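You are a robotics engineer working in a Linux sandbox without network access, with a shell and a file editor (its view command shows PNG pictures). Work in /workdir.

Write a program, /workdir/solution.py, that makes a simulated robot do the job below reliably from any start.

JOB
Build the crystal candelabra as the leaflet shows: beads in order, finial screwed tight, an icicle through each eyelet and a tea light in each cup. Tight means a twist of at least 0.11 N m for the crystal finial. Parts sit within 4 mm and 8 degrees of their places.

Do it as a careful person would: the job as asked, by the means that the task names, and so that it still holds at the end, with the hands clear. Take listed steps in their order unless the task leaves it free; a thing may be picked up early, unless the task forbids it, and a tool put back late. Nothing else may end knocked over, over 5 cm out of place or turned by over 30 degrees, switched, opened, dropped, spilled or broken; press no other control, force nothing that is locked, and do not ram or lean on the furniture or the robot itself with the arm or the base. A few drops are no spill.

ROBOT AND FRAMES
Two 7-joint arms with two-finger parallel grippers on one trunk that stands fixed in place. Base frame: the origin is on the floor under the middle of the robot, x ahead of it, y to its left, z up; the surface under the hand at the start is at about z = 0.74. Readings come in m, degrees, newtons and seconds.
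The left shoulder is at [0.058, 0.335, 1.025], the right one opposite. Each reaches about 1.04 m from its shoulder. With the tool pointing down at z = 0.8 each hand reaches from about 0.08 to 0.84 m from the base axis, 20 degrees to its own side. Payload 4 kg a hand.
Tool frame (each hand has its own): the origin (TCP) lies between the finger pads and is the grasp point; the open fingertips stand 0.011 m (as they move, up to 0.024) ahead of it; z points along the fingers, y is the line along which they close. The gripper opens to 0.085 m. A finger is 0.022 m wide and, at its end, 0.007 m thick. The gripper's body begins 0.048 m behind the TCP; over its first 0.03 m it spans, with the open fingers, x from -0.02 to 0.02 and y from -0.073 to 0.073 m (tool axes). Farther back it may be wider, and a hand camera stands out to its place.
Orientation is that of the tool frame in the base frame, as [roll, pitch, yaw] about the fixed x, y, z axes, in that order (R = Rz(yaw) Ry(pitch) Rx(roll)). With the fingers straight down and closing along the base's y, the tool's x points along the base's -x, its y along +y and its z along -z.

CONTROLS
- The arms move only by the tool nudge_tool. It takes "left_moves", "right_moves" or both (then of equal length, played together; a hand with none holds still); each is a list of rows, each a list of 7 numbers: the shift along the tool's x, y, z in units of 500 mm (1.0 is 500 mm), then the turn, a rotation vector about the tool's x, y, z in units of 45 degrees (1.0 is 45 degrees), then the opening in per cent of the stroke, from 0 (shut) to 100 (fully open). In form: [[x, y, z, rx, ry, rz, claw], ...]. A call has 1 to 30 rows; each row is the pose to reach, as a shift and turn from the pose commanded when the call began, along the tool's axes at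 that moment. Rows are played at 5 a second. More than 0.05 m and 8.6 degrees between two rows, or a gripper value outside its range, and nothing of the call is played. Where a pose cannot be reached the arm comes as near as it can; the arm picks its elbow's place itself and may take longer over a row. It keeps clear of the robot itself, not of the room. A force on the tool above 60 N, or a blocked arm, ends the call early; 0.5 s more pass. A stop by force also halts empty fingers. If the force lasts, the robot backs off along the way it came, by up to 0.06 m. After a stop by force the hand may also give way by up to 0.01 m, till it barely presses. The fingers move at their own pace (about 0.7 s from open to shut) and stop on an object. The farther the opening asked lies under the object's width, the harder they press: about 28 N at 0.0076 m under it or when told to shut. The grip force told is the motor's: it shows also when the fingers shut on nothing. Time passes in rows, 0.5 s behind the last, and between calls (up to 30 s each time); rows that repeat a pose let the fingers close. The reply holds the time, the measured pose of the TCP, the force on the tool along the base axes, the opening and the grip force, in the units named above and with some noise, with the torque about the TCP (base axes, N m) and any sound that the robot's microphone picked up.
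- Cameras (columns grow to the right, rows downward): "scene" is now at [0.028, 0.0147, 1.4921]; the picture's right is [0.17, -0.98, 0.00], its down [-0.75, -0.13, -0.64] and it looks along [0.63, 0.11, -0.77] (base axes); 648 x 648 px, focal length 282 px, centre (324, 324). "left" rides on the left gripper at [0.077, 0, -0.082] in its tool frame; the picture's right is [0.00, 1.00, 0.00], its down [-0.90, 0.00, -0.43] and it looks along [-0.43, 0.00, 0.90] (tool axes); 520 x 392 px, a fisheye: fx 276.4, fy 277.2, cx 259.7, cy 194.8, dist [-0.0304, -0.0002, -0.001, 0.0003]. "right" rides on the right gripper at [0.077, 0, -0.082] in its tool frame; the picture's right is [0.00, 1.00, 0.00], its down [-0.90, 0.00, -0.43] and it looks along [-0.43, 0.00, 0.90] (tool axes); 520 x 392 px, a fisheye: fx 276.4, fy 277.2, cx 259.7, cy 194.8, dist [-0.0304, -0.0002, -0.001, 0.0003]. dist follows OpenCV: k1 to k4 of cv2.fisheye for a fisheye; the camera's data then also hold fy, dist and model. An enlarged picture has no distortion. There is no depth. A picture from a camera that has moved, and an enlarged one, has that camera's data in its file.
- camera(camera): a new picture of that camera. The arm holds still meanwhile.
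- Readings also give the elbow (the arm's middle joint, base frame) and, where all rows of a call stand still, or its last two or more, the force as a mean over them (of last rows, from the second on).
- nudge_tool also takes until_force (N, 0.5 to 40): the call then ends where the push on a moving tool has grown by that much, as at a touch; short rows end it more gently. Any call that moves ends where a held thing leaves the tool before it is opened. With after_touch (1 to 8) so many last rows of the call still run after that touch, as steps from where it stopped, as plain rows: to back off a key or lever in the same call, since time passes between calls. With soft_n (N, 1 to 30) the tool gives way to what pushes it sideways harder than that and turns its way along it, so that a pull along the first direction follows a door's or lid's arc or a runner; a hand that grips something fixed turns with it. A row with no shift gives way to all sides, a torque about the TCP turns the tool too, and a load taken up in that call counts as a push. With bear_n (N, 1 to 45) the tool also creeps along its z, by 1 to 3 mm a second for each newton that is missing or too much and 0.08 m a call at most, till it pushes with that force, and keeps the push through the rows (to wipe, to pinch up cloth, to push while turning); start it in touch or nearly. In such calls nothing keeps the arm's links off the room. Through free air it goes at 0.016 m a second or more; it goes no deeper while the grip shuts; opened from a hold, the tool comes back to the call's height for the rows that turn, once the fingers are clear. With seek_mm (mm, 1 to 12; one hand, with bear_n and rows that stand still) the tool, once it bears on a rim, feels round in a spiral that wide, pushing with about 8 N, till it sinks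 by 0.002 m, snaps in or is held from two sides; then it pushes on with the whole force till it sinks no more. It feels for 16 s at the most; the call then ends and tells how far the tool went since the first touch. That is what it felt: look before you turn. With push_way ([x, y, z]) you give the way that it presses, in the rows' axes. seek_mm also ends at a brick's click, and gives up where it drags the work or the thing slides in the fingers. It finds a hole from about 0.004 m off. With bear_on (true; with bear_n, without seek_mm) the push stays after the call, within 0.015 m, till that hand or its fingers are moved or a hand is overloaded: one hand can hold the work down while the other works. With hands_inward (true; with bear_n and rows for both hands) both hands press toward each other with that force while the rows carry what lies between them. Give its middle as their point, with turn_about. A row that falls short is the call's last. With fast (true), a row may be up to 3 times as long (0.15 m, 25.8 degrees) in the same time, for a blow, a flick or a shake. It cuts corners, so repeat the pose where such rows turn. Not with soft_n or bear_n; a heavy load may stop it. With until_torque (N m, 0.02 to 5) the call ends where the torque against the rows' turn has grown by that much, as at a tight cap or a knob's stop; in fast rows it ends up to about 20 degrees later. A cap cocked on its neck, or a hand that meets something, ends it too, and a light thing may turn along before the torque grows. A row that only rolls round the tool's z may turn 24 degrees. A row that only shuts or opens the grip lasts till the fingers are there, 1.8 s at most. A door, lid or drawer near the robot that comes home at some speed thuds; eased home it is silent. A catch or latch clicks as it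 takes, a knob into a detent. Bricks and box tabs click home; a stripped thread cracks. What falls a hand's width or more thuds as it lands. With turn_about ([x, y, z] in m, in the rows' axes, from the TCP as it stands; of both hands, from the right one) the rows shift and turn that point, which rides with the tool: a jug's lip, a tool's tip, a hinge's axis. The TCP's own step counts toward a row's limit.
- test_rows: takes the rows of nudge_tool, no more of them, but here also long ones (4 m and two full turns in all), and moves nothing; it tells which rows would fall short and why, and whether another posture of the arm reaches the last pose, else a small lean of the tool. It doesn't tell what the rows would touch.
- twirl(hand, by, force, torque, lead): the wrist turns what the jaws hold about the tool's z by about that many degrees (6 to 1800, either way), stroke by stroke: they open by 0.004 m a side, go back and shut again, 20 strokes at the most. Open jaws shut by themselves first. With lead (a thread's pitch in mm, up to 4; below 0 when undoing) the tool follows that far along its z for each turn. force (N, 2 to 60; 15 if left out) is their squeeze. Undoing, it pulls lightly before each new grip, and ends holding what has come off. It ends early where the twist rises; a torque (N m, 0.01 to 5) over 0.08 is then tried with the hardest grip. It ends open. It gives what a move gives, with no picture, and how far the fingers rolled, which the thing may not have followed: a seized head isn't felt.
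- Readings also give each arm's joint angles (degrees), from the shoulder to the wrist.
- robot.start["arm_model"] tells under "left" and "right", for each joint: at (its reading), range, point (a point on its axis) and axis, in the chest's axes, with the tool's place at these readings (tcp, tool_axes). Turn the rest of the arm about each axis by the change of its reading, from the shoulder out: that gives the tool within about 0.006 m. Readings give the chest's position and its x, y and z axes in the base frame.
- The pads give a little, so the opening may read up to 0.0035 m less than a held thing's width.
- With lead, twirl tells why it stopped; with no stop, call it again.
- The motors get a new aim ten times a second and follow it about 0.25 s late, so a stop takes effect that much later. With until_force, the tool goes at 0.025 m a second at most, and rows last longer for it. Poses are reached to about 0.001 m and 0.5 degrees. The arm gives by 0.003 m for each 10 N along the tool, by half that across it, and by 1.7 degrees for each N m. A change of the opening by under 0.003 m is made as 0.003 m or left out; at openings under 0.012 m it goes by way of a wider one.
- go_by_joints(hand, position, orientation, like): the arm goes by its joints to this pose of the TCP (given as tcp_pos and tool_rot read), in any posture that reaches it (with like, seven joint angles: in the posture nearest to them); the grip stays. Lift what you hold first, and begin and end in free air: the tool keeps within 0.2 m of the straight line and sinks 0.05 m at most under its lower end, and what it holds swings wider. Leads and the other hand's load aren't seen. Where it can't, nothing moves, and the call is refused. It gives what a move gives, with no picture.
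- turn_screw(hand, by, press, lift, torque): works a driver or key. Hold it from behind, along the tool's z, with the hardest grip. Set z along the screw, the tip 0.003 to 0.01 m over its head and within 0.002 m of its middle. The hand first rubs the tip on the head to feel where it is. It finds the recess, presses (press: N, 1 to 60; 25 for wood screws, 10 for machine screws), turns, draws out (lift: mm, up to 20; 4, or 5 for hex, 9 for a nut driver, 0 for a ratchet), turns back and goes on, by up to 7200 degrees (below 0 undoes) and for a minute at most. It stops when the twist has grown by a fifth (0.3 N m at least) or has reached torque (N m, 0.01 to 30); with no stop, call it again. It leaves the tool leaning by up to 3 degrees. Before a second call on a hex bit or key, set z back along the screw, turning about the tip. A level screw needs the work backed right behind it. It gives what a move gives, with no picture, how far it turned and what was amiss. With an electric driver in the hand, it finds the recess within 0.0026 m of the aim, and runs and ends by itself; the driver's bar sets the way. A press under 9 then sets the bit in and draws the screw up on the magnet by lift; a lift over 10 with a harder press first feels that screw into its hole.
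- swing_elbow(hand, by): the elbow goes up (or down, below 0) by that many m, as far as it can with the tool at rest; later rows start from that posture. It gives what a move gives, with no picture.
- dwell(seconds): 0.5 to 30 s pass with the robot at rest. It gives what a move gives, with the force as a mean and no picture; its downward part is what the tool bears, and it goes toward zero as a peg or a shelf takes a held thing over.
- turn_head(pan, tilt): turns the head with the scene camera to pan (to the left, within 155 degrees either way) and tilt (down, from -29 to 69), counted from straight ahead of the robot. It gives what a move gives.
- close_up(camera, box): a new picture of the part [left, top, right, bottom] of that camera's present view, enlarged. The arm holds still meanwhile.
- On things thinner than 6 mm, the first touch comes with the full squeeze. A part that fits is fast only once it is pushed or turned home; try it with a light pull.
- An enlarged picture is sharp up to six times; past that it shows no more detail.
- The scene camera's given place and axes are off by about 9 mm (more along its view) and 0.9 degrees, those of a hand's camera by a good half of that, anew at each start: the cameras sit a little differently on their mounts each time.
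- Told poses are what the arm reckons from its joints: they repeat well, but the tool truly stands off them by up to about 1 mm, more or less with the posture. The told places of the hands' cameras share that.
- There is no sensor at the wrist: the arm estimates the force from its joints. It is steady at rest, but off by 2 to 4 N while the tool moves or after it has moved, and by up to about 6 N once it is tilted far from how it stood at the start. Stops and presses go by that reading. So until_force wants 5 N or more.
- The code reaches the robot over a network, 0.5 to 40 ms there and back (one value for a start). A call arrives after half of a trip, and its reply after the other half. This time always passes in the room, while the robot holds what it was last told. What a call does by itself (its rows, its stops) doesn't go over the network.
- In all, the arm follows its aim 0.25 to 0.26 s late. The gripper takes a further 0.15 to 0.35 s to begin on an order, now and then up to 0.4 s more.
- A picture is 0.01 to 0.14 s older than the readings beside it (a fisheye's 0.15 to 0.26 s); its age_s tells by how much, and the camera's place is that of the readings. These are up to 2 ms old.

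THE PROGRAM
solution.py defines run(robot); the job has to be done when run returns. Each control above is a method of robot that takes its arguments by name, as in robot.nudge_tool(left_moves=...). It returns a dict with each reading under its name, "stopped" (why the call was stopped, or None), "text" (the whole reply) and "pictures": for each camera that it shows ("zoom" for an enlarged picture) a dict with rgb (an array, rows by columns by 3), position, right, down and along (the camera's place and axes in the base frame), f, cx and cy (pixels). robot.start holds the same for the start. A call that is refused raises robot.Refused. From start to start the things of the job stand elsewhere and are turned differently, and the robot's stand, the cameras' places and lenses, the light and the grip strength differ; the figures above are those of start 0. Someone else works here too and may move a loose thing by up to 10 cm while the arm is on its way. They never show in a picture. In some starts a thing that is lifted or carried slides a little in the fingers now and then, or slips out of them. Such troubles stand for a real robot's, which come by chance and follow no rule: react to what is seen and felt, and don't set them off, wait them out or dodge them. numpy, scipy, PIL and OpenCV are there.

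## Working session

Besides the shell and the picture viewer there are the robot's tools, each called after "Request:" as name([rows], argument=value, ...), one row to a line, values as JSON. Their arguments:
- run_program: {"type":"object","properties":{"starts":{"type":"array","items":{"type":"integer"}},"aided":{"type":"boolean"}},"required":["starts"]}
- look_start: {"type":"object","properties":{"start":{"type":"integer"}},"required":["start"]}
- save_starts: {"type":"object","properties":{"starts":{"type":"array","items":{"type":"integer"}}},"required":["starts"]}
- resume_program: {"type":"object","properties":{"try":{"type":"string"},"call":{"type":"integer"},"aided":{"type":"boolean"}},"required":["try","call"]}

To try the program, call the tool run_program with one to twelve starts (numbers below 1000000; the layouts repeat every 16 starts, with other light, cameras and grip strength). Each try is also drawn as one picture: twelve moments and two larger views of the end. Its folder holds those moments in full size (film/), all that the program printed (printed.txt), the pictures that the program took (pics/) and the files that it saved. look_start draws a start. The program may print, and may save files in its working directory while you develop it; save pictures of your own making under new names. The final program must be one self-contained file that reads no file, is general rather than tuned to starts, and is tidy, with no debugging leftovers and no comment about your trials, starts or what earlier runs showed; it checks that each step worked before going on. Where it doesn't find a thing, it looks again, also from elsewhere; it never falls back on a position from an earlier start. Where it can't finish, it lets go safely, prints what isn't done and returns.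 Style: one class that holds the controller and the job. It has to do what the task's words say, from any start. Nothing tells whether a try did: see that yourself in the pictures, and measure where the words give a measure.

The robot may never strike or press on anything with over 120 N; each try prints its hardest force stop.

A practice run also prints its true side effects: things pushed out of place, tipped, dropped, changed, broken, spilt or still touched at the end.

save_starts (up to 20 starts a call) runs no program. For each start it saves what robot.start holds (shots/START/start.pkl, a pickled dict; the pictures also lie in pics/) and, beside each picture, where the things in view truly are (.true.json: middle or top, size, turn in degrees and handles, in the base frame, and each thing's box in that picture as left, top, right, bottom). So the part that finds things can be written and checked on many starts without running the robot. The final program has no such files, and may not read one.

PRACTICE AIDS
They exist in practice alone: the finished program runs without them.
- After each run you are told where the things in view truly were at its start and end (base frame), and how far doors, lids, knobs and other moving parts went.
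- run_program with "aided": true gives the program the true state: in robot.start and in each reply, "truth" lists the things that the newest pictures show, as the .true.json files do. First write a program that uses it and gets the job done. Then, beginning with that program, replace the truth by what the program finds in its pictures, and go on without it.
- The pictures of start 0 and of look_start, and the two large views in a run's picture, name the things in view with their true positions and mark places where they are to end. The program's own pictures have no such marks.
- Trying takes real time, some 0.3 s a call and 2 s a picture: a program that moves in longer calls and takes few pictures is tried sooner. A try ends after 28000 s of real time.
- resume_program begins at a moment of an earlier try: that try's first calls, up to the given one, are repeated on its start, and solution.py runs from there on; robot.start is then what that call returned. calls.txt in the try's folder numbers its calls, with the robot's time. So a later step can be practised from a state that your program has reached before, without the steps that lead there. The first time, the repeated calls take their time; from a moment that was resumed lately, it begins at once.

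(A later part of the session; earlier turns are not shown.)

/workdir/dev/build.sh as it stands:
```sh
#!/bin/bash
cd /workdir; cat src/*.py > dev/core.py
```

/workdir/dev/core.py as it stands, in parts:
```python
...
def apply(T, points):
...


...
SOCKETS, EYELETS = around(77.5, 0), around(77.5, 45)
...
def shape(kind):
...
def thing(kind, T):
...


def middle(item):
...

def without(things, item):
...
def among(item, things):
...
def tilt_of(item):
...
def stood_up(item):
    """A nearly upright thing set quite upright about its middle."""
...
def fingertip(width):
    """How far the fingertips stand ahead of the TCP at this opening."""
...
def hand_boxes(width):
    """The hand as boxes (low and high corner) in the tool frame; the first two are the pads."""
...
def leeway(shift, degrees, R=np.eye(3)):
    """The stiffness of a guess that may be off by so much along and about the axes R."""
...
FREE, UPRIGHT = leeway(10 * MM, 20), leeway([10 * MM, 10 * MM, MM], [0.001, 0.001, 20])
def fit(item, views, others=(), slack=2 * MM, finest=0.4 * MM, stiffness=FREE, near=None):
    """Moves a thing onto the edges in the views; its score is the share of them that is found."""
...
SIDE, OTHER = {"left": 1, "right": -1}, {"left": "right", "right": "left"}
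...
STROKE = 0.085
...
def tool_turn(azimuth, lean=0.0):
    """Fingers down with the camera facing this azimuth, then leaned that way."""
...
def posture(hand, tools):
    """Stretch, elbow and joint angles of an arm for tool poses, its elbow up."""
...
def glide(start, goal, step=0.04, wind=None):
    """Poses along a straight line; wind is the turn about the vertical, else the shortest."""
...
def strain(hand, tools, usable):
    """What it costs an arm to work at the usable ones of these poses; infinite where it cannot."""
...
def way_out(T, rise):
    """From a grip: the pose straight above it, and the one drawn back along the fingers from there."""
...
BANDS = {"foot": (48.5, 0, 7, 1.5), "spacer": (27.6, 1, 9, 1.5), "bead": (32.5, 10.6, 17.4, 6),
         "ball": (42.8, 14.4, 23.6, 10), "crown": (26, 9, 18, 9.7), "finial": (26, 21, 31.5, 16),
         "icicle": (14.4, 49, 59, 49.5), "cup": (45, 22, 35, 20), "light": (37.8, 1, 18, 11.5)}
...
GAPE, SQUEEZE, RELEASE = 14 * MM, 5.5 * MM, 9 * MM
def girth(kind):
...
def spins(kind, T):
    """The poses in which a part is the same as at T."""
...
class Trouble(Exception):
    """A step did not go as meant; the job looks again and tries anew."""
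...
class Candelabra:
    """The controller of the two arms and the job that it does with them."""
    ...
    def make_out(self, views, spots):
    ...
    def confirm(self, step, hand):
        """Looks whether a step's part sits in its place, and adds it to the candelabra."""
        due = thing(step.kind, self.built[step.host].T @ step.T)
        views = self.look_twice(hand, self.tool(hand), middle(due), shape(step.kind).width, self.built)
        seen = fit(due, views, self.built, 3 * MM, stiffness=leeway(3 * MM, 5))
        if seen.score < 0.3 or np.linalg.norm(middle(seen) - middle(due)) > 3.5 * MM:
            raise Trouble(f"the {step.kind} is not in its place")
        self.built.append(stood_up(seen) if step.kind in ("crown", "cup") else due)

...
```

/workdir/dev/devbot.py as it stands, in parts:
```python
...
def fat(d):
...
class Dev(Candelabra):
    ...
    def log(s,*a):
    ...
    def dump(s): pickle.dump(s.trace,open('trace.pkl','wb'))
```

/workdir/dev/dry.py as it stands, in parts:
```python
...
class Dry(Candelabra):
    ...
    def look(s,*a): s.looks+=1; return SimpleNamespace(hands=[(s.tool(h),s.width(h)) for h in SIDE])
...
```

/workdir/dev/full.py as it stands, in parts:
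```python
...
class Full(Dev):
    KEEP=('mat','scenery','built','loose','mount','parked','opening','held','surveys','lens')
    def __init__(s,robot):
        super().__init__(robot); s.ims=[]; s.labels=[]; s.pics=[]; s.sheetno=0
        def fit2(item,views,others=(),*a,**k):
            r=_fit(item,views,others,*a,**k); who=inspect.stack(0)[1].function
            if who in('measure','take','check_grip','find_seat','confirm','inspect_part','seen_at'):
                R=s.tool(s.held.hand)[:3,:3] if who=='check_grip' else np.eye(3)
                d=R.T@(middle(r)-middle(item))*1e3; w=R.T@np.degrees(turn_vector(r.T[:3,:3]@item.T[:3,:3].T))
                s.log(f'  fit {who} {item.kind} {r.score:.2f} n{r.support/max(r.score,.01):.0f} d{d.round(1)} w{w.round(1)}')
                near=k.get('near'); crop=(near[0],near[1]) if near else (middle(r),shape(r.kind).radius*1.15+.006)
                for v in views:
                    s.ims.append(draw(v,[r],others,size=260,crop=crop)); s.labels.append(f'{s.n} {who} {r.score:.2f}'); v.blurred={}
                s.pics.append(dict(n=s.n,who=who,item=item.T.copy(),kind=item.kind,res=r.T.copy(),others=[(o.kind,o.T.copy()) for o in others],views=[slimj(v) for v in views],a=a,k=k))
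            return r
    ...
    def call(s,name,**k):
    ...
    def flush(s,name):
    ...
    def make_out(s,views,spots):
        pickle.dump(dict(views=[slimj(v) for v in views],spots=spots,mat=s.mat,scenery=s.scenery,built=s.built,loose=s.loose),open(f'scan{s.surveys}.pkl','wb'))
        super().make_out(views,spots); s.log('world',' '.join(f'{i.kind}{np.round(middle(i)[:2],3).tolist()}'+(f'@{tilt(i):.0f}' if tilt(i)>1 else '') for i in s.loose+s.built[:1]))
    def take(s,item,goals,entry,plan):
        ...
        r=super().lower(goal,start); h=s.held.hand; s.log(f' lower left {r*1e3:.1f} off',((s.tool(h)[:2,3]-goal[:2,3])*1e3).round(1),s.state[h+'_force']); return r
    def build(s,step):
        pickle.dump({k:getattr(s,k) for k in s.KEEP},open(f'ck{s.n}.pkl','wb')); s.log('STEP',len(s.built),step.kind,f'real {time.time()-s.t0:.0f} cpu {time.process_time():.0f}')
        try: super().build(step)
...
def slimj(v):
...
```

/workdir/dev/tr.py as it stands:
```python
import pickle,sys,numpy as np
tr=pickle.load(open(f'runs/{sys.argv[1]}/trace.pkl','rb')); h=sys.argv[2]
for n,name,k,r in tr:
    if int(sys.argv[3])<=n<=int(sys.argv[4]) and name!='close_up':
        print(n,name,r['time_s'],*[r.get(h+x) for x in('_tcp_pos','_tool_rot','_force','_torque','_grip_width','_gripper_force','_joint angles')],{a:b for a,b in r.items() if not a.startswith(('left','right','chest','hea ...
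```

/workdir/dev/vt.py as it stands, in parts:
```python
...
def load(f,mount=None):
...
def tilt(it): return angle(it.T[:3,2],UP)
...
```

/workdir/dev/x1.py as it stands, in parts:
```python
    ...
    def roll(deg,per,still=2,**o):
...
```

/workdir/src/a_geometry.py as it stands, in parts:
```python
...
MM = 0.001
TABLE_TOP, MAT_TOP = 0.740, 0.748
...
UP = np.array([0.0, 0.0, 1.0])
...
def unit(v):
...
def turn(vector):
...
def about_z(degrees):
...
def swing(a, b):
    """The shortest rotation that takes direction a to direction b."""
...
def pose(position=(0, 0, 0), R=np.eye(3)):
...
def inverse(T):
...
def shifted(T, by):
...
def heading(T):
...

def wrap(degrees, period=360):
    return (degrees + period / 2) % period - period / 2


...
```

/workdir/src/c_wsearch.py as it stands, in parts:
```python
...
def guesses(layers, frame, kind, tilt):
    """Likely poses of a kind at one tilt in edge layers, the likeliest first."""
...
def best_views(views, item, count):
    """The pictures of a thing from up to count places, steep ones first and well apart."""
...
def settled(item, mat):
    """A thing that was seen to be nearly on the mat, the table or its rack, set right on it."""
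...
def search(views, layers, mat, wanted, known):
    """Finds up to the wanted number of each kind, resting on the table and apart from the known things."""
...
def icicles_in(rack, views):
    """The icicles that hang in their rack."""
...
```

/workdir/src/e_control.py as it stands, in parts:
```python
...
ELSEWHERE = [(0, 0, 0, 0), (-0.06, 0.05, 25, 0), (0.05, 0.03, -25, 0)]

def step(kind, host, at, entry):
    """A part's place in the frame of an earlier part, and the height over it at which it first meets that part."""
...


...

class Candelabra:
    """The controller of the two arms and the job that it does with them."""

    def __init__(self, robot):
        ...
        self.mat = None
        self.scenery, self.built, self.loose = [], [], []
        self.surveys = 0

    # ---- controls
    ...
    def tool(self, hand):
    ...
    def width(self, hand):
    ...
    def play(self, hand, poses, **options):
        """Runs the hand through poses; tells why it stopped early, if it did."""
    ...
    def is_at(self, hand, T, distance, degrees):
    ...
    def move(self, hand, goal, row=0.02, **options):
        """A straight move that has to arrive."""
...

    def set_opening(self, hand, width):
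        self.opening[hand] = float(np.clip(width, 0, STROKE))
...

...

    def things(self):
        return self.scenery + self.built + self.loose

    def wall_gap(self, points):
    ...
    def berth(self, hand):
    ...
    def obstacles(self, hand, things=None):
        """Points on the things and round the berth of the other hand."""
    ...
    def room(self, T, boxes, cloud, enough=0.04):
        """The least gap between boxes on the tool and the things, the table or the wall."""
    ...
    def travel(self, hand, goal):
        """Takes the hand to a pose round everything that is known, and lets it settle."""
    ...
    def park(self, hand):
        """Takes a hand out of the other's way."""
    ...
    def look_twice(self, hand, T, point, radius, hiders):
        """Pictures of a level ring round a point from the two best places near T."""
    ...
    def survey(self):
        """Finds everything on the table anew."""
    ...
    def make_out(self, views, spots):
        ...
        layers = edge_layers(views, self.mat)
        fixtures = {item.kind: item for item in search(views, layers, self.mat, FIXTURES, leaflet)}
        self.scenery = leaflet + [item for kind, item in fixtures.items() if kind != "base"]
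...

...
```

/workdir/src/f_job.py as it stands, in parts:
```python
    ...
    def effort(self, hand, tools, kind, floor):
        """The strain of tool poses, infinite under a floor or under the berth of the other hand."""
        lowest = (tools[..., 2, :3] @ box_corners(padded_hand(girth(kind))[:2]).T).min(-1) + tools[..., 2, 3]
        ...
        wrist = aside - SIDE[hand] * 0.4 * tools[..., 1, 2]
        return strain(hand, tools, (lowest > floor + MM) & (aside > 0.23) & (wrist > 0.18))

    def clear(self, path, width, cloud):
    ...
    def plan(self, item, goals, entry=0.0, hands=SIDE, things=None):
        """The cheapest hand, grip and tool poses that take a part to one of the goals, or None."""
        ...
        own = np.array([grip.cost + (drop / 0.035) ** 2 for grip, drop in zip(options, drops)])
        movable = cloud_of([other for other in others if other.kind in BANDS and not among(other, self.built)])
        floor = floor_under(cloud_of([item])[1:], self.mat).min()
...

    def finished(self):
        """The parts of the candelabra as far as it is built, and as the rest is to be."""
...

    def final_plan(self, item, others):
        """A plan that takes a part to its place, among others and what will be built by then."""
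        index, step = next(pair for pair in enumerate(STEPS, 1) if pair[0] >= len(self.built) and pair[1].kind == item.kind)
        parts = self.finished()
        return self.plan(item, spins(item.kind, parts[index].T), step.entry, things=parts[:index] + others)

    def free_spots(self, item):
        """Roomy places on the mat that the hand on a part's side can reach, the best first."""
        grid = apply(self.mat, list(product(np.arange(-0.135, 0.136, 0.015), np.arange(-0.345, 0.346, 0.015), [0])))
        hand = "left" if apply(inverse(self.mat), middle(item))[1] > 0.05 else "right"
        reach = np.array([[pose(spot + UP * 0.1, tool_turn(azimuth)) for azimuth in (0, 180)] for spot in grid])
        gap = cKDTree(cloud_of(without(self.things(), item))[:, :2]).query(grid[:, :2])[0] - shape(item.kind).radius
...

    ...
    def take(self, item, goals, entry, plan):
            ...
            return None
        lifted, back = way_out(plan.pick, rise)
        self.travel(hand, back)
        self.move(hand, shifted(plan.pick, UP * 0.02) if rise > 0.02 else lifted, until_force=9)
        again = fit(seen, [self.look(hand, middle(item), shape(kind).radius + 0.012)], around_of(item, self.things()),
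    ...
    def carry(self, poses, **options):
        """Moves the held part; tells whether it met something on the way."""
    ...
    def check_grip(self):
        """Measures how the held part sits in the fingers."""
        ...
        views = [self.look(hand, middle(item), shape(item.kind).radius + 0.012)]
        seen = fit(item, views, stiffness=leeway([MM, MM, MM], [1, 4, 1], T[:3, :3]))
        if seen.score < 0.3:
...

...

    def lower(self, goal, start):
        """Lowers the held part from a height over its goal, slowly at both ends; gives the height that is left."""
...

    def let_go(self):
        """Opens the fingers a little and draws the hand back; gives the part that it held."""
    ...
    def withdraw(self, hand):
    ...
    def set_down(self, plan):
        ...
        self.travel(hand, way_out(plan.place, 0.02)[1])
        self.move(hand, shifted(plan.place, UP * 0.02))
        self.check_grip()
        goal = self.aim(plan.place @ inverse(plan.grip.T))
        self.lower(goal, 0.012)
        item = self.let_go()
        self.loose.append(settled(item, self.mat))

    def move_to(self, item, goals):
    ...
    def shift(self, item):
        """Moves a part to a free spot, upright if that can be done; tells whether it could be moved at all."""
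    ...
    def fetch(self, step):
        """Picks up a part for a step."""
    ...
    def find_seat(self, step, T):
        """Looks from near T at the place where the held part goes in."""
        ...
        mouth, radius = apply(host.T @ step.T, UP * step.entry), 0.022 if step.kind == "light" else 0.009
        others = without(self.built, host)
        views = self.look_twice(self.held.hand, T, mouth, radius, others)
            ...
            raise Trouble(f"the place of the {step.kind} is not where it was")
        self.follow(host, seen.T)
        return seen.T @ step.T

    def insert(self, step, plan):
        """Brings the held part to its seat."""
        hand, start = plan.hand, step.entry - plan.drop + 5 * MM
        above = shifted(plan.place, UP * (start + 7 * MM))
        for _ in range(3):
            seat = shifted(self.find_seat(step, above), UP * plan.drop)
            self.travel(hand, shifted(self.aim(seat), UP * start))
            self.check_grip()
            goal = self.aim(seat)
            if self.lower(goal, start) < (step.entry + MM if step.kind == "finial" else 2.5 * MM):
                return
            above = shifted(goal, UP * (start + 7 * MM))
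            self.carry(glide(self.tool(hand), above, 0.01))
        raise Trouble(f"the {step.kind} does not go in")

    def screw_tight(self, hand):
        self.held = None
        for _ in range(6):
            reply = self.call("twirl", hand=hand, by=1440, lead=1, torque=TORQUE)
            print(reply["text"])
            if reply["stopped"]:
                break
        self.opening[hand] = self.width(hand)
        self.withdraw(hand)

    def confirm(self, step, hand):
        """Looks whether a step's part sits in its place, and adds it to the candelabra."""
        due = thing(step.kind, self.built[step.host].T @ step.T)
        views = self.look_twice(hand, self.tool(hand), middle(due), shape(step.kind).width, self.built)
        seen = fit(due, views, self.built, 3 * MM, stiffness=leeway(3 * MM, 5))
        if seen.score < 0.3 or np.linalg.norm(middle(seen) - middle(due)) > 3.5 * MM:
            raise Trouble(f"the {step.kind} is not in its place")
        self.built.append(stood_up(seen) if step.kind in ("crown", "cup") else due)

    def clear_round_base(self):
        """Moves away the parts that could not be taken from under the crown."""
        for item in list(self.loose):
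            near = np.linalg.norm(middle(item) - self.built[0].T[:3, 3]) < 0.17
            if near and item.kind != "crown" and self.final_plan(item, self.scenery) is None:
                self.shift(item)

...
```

View /workdir/m.jpg

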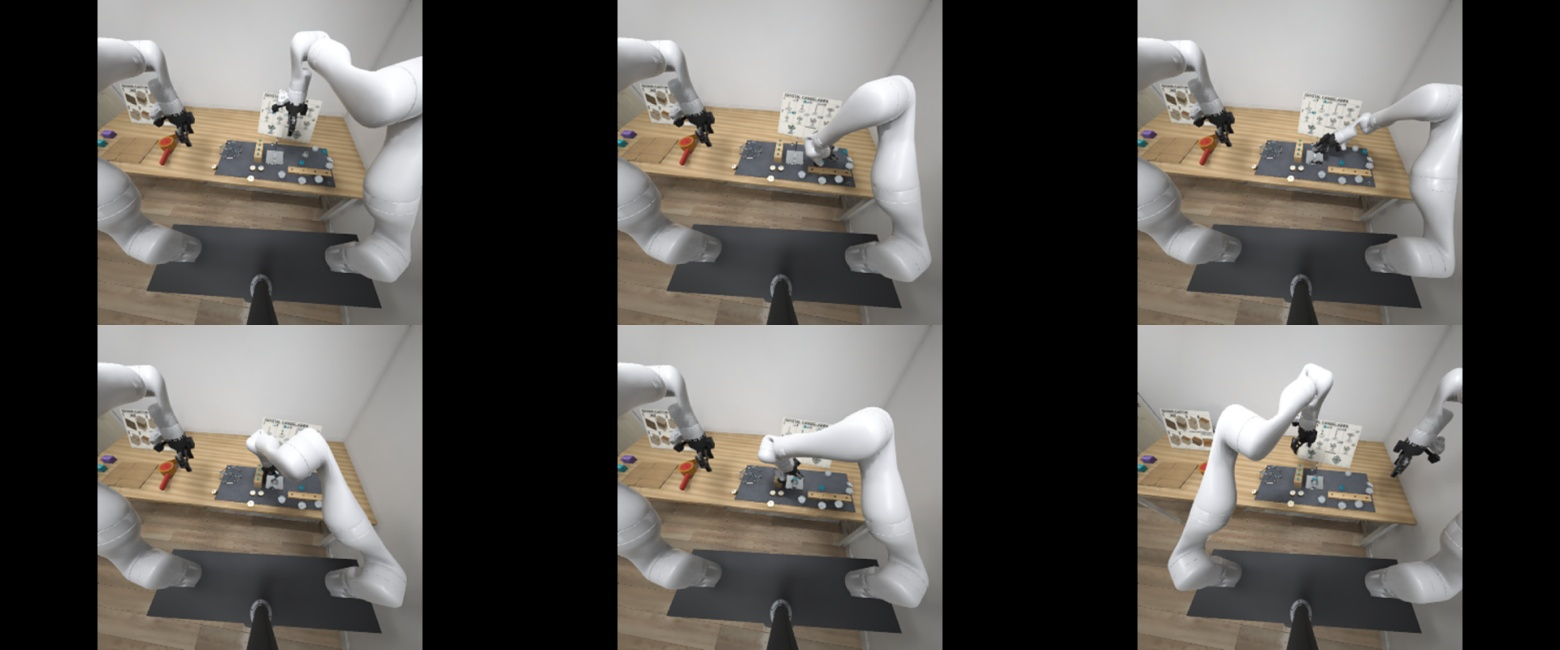

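```bash
cd /workdir; python - <<'E'
import cv2,glob,numpy as np
ims=[]
for f in sorted(glob.glob('runs/015_start1/film/*.png'))[2:8]:
    im=cv2.imread(f)[165:235,330:425]; im=cv2.resize(im,None,fx=4,fy=4,interpolation=cv2.INTER_CUBIC); cv2.putText(im,f[-10:],(3,14),0,.5,(0,0,255)); ims.append(im)
cv2.imwrite('m.jpg',np.vstack([np.hstack(ims[:3]),np.hstack(ims[3:])]))
E
```

```text
(no output)
```

View /workdir/m.jpg

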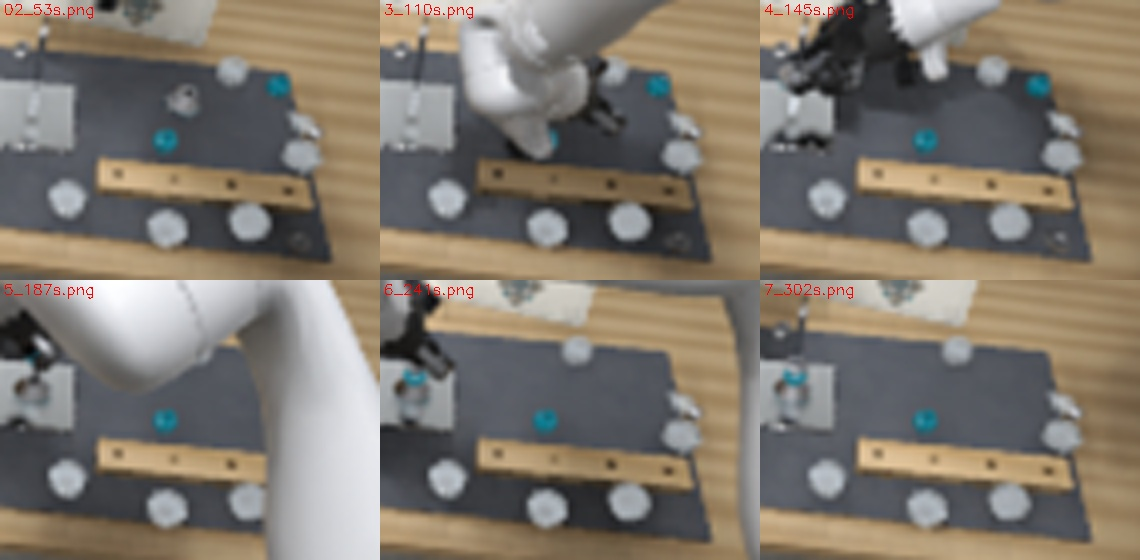

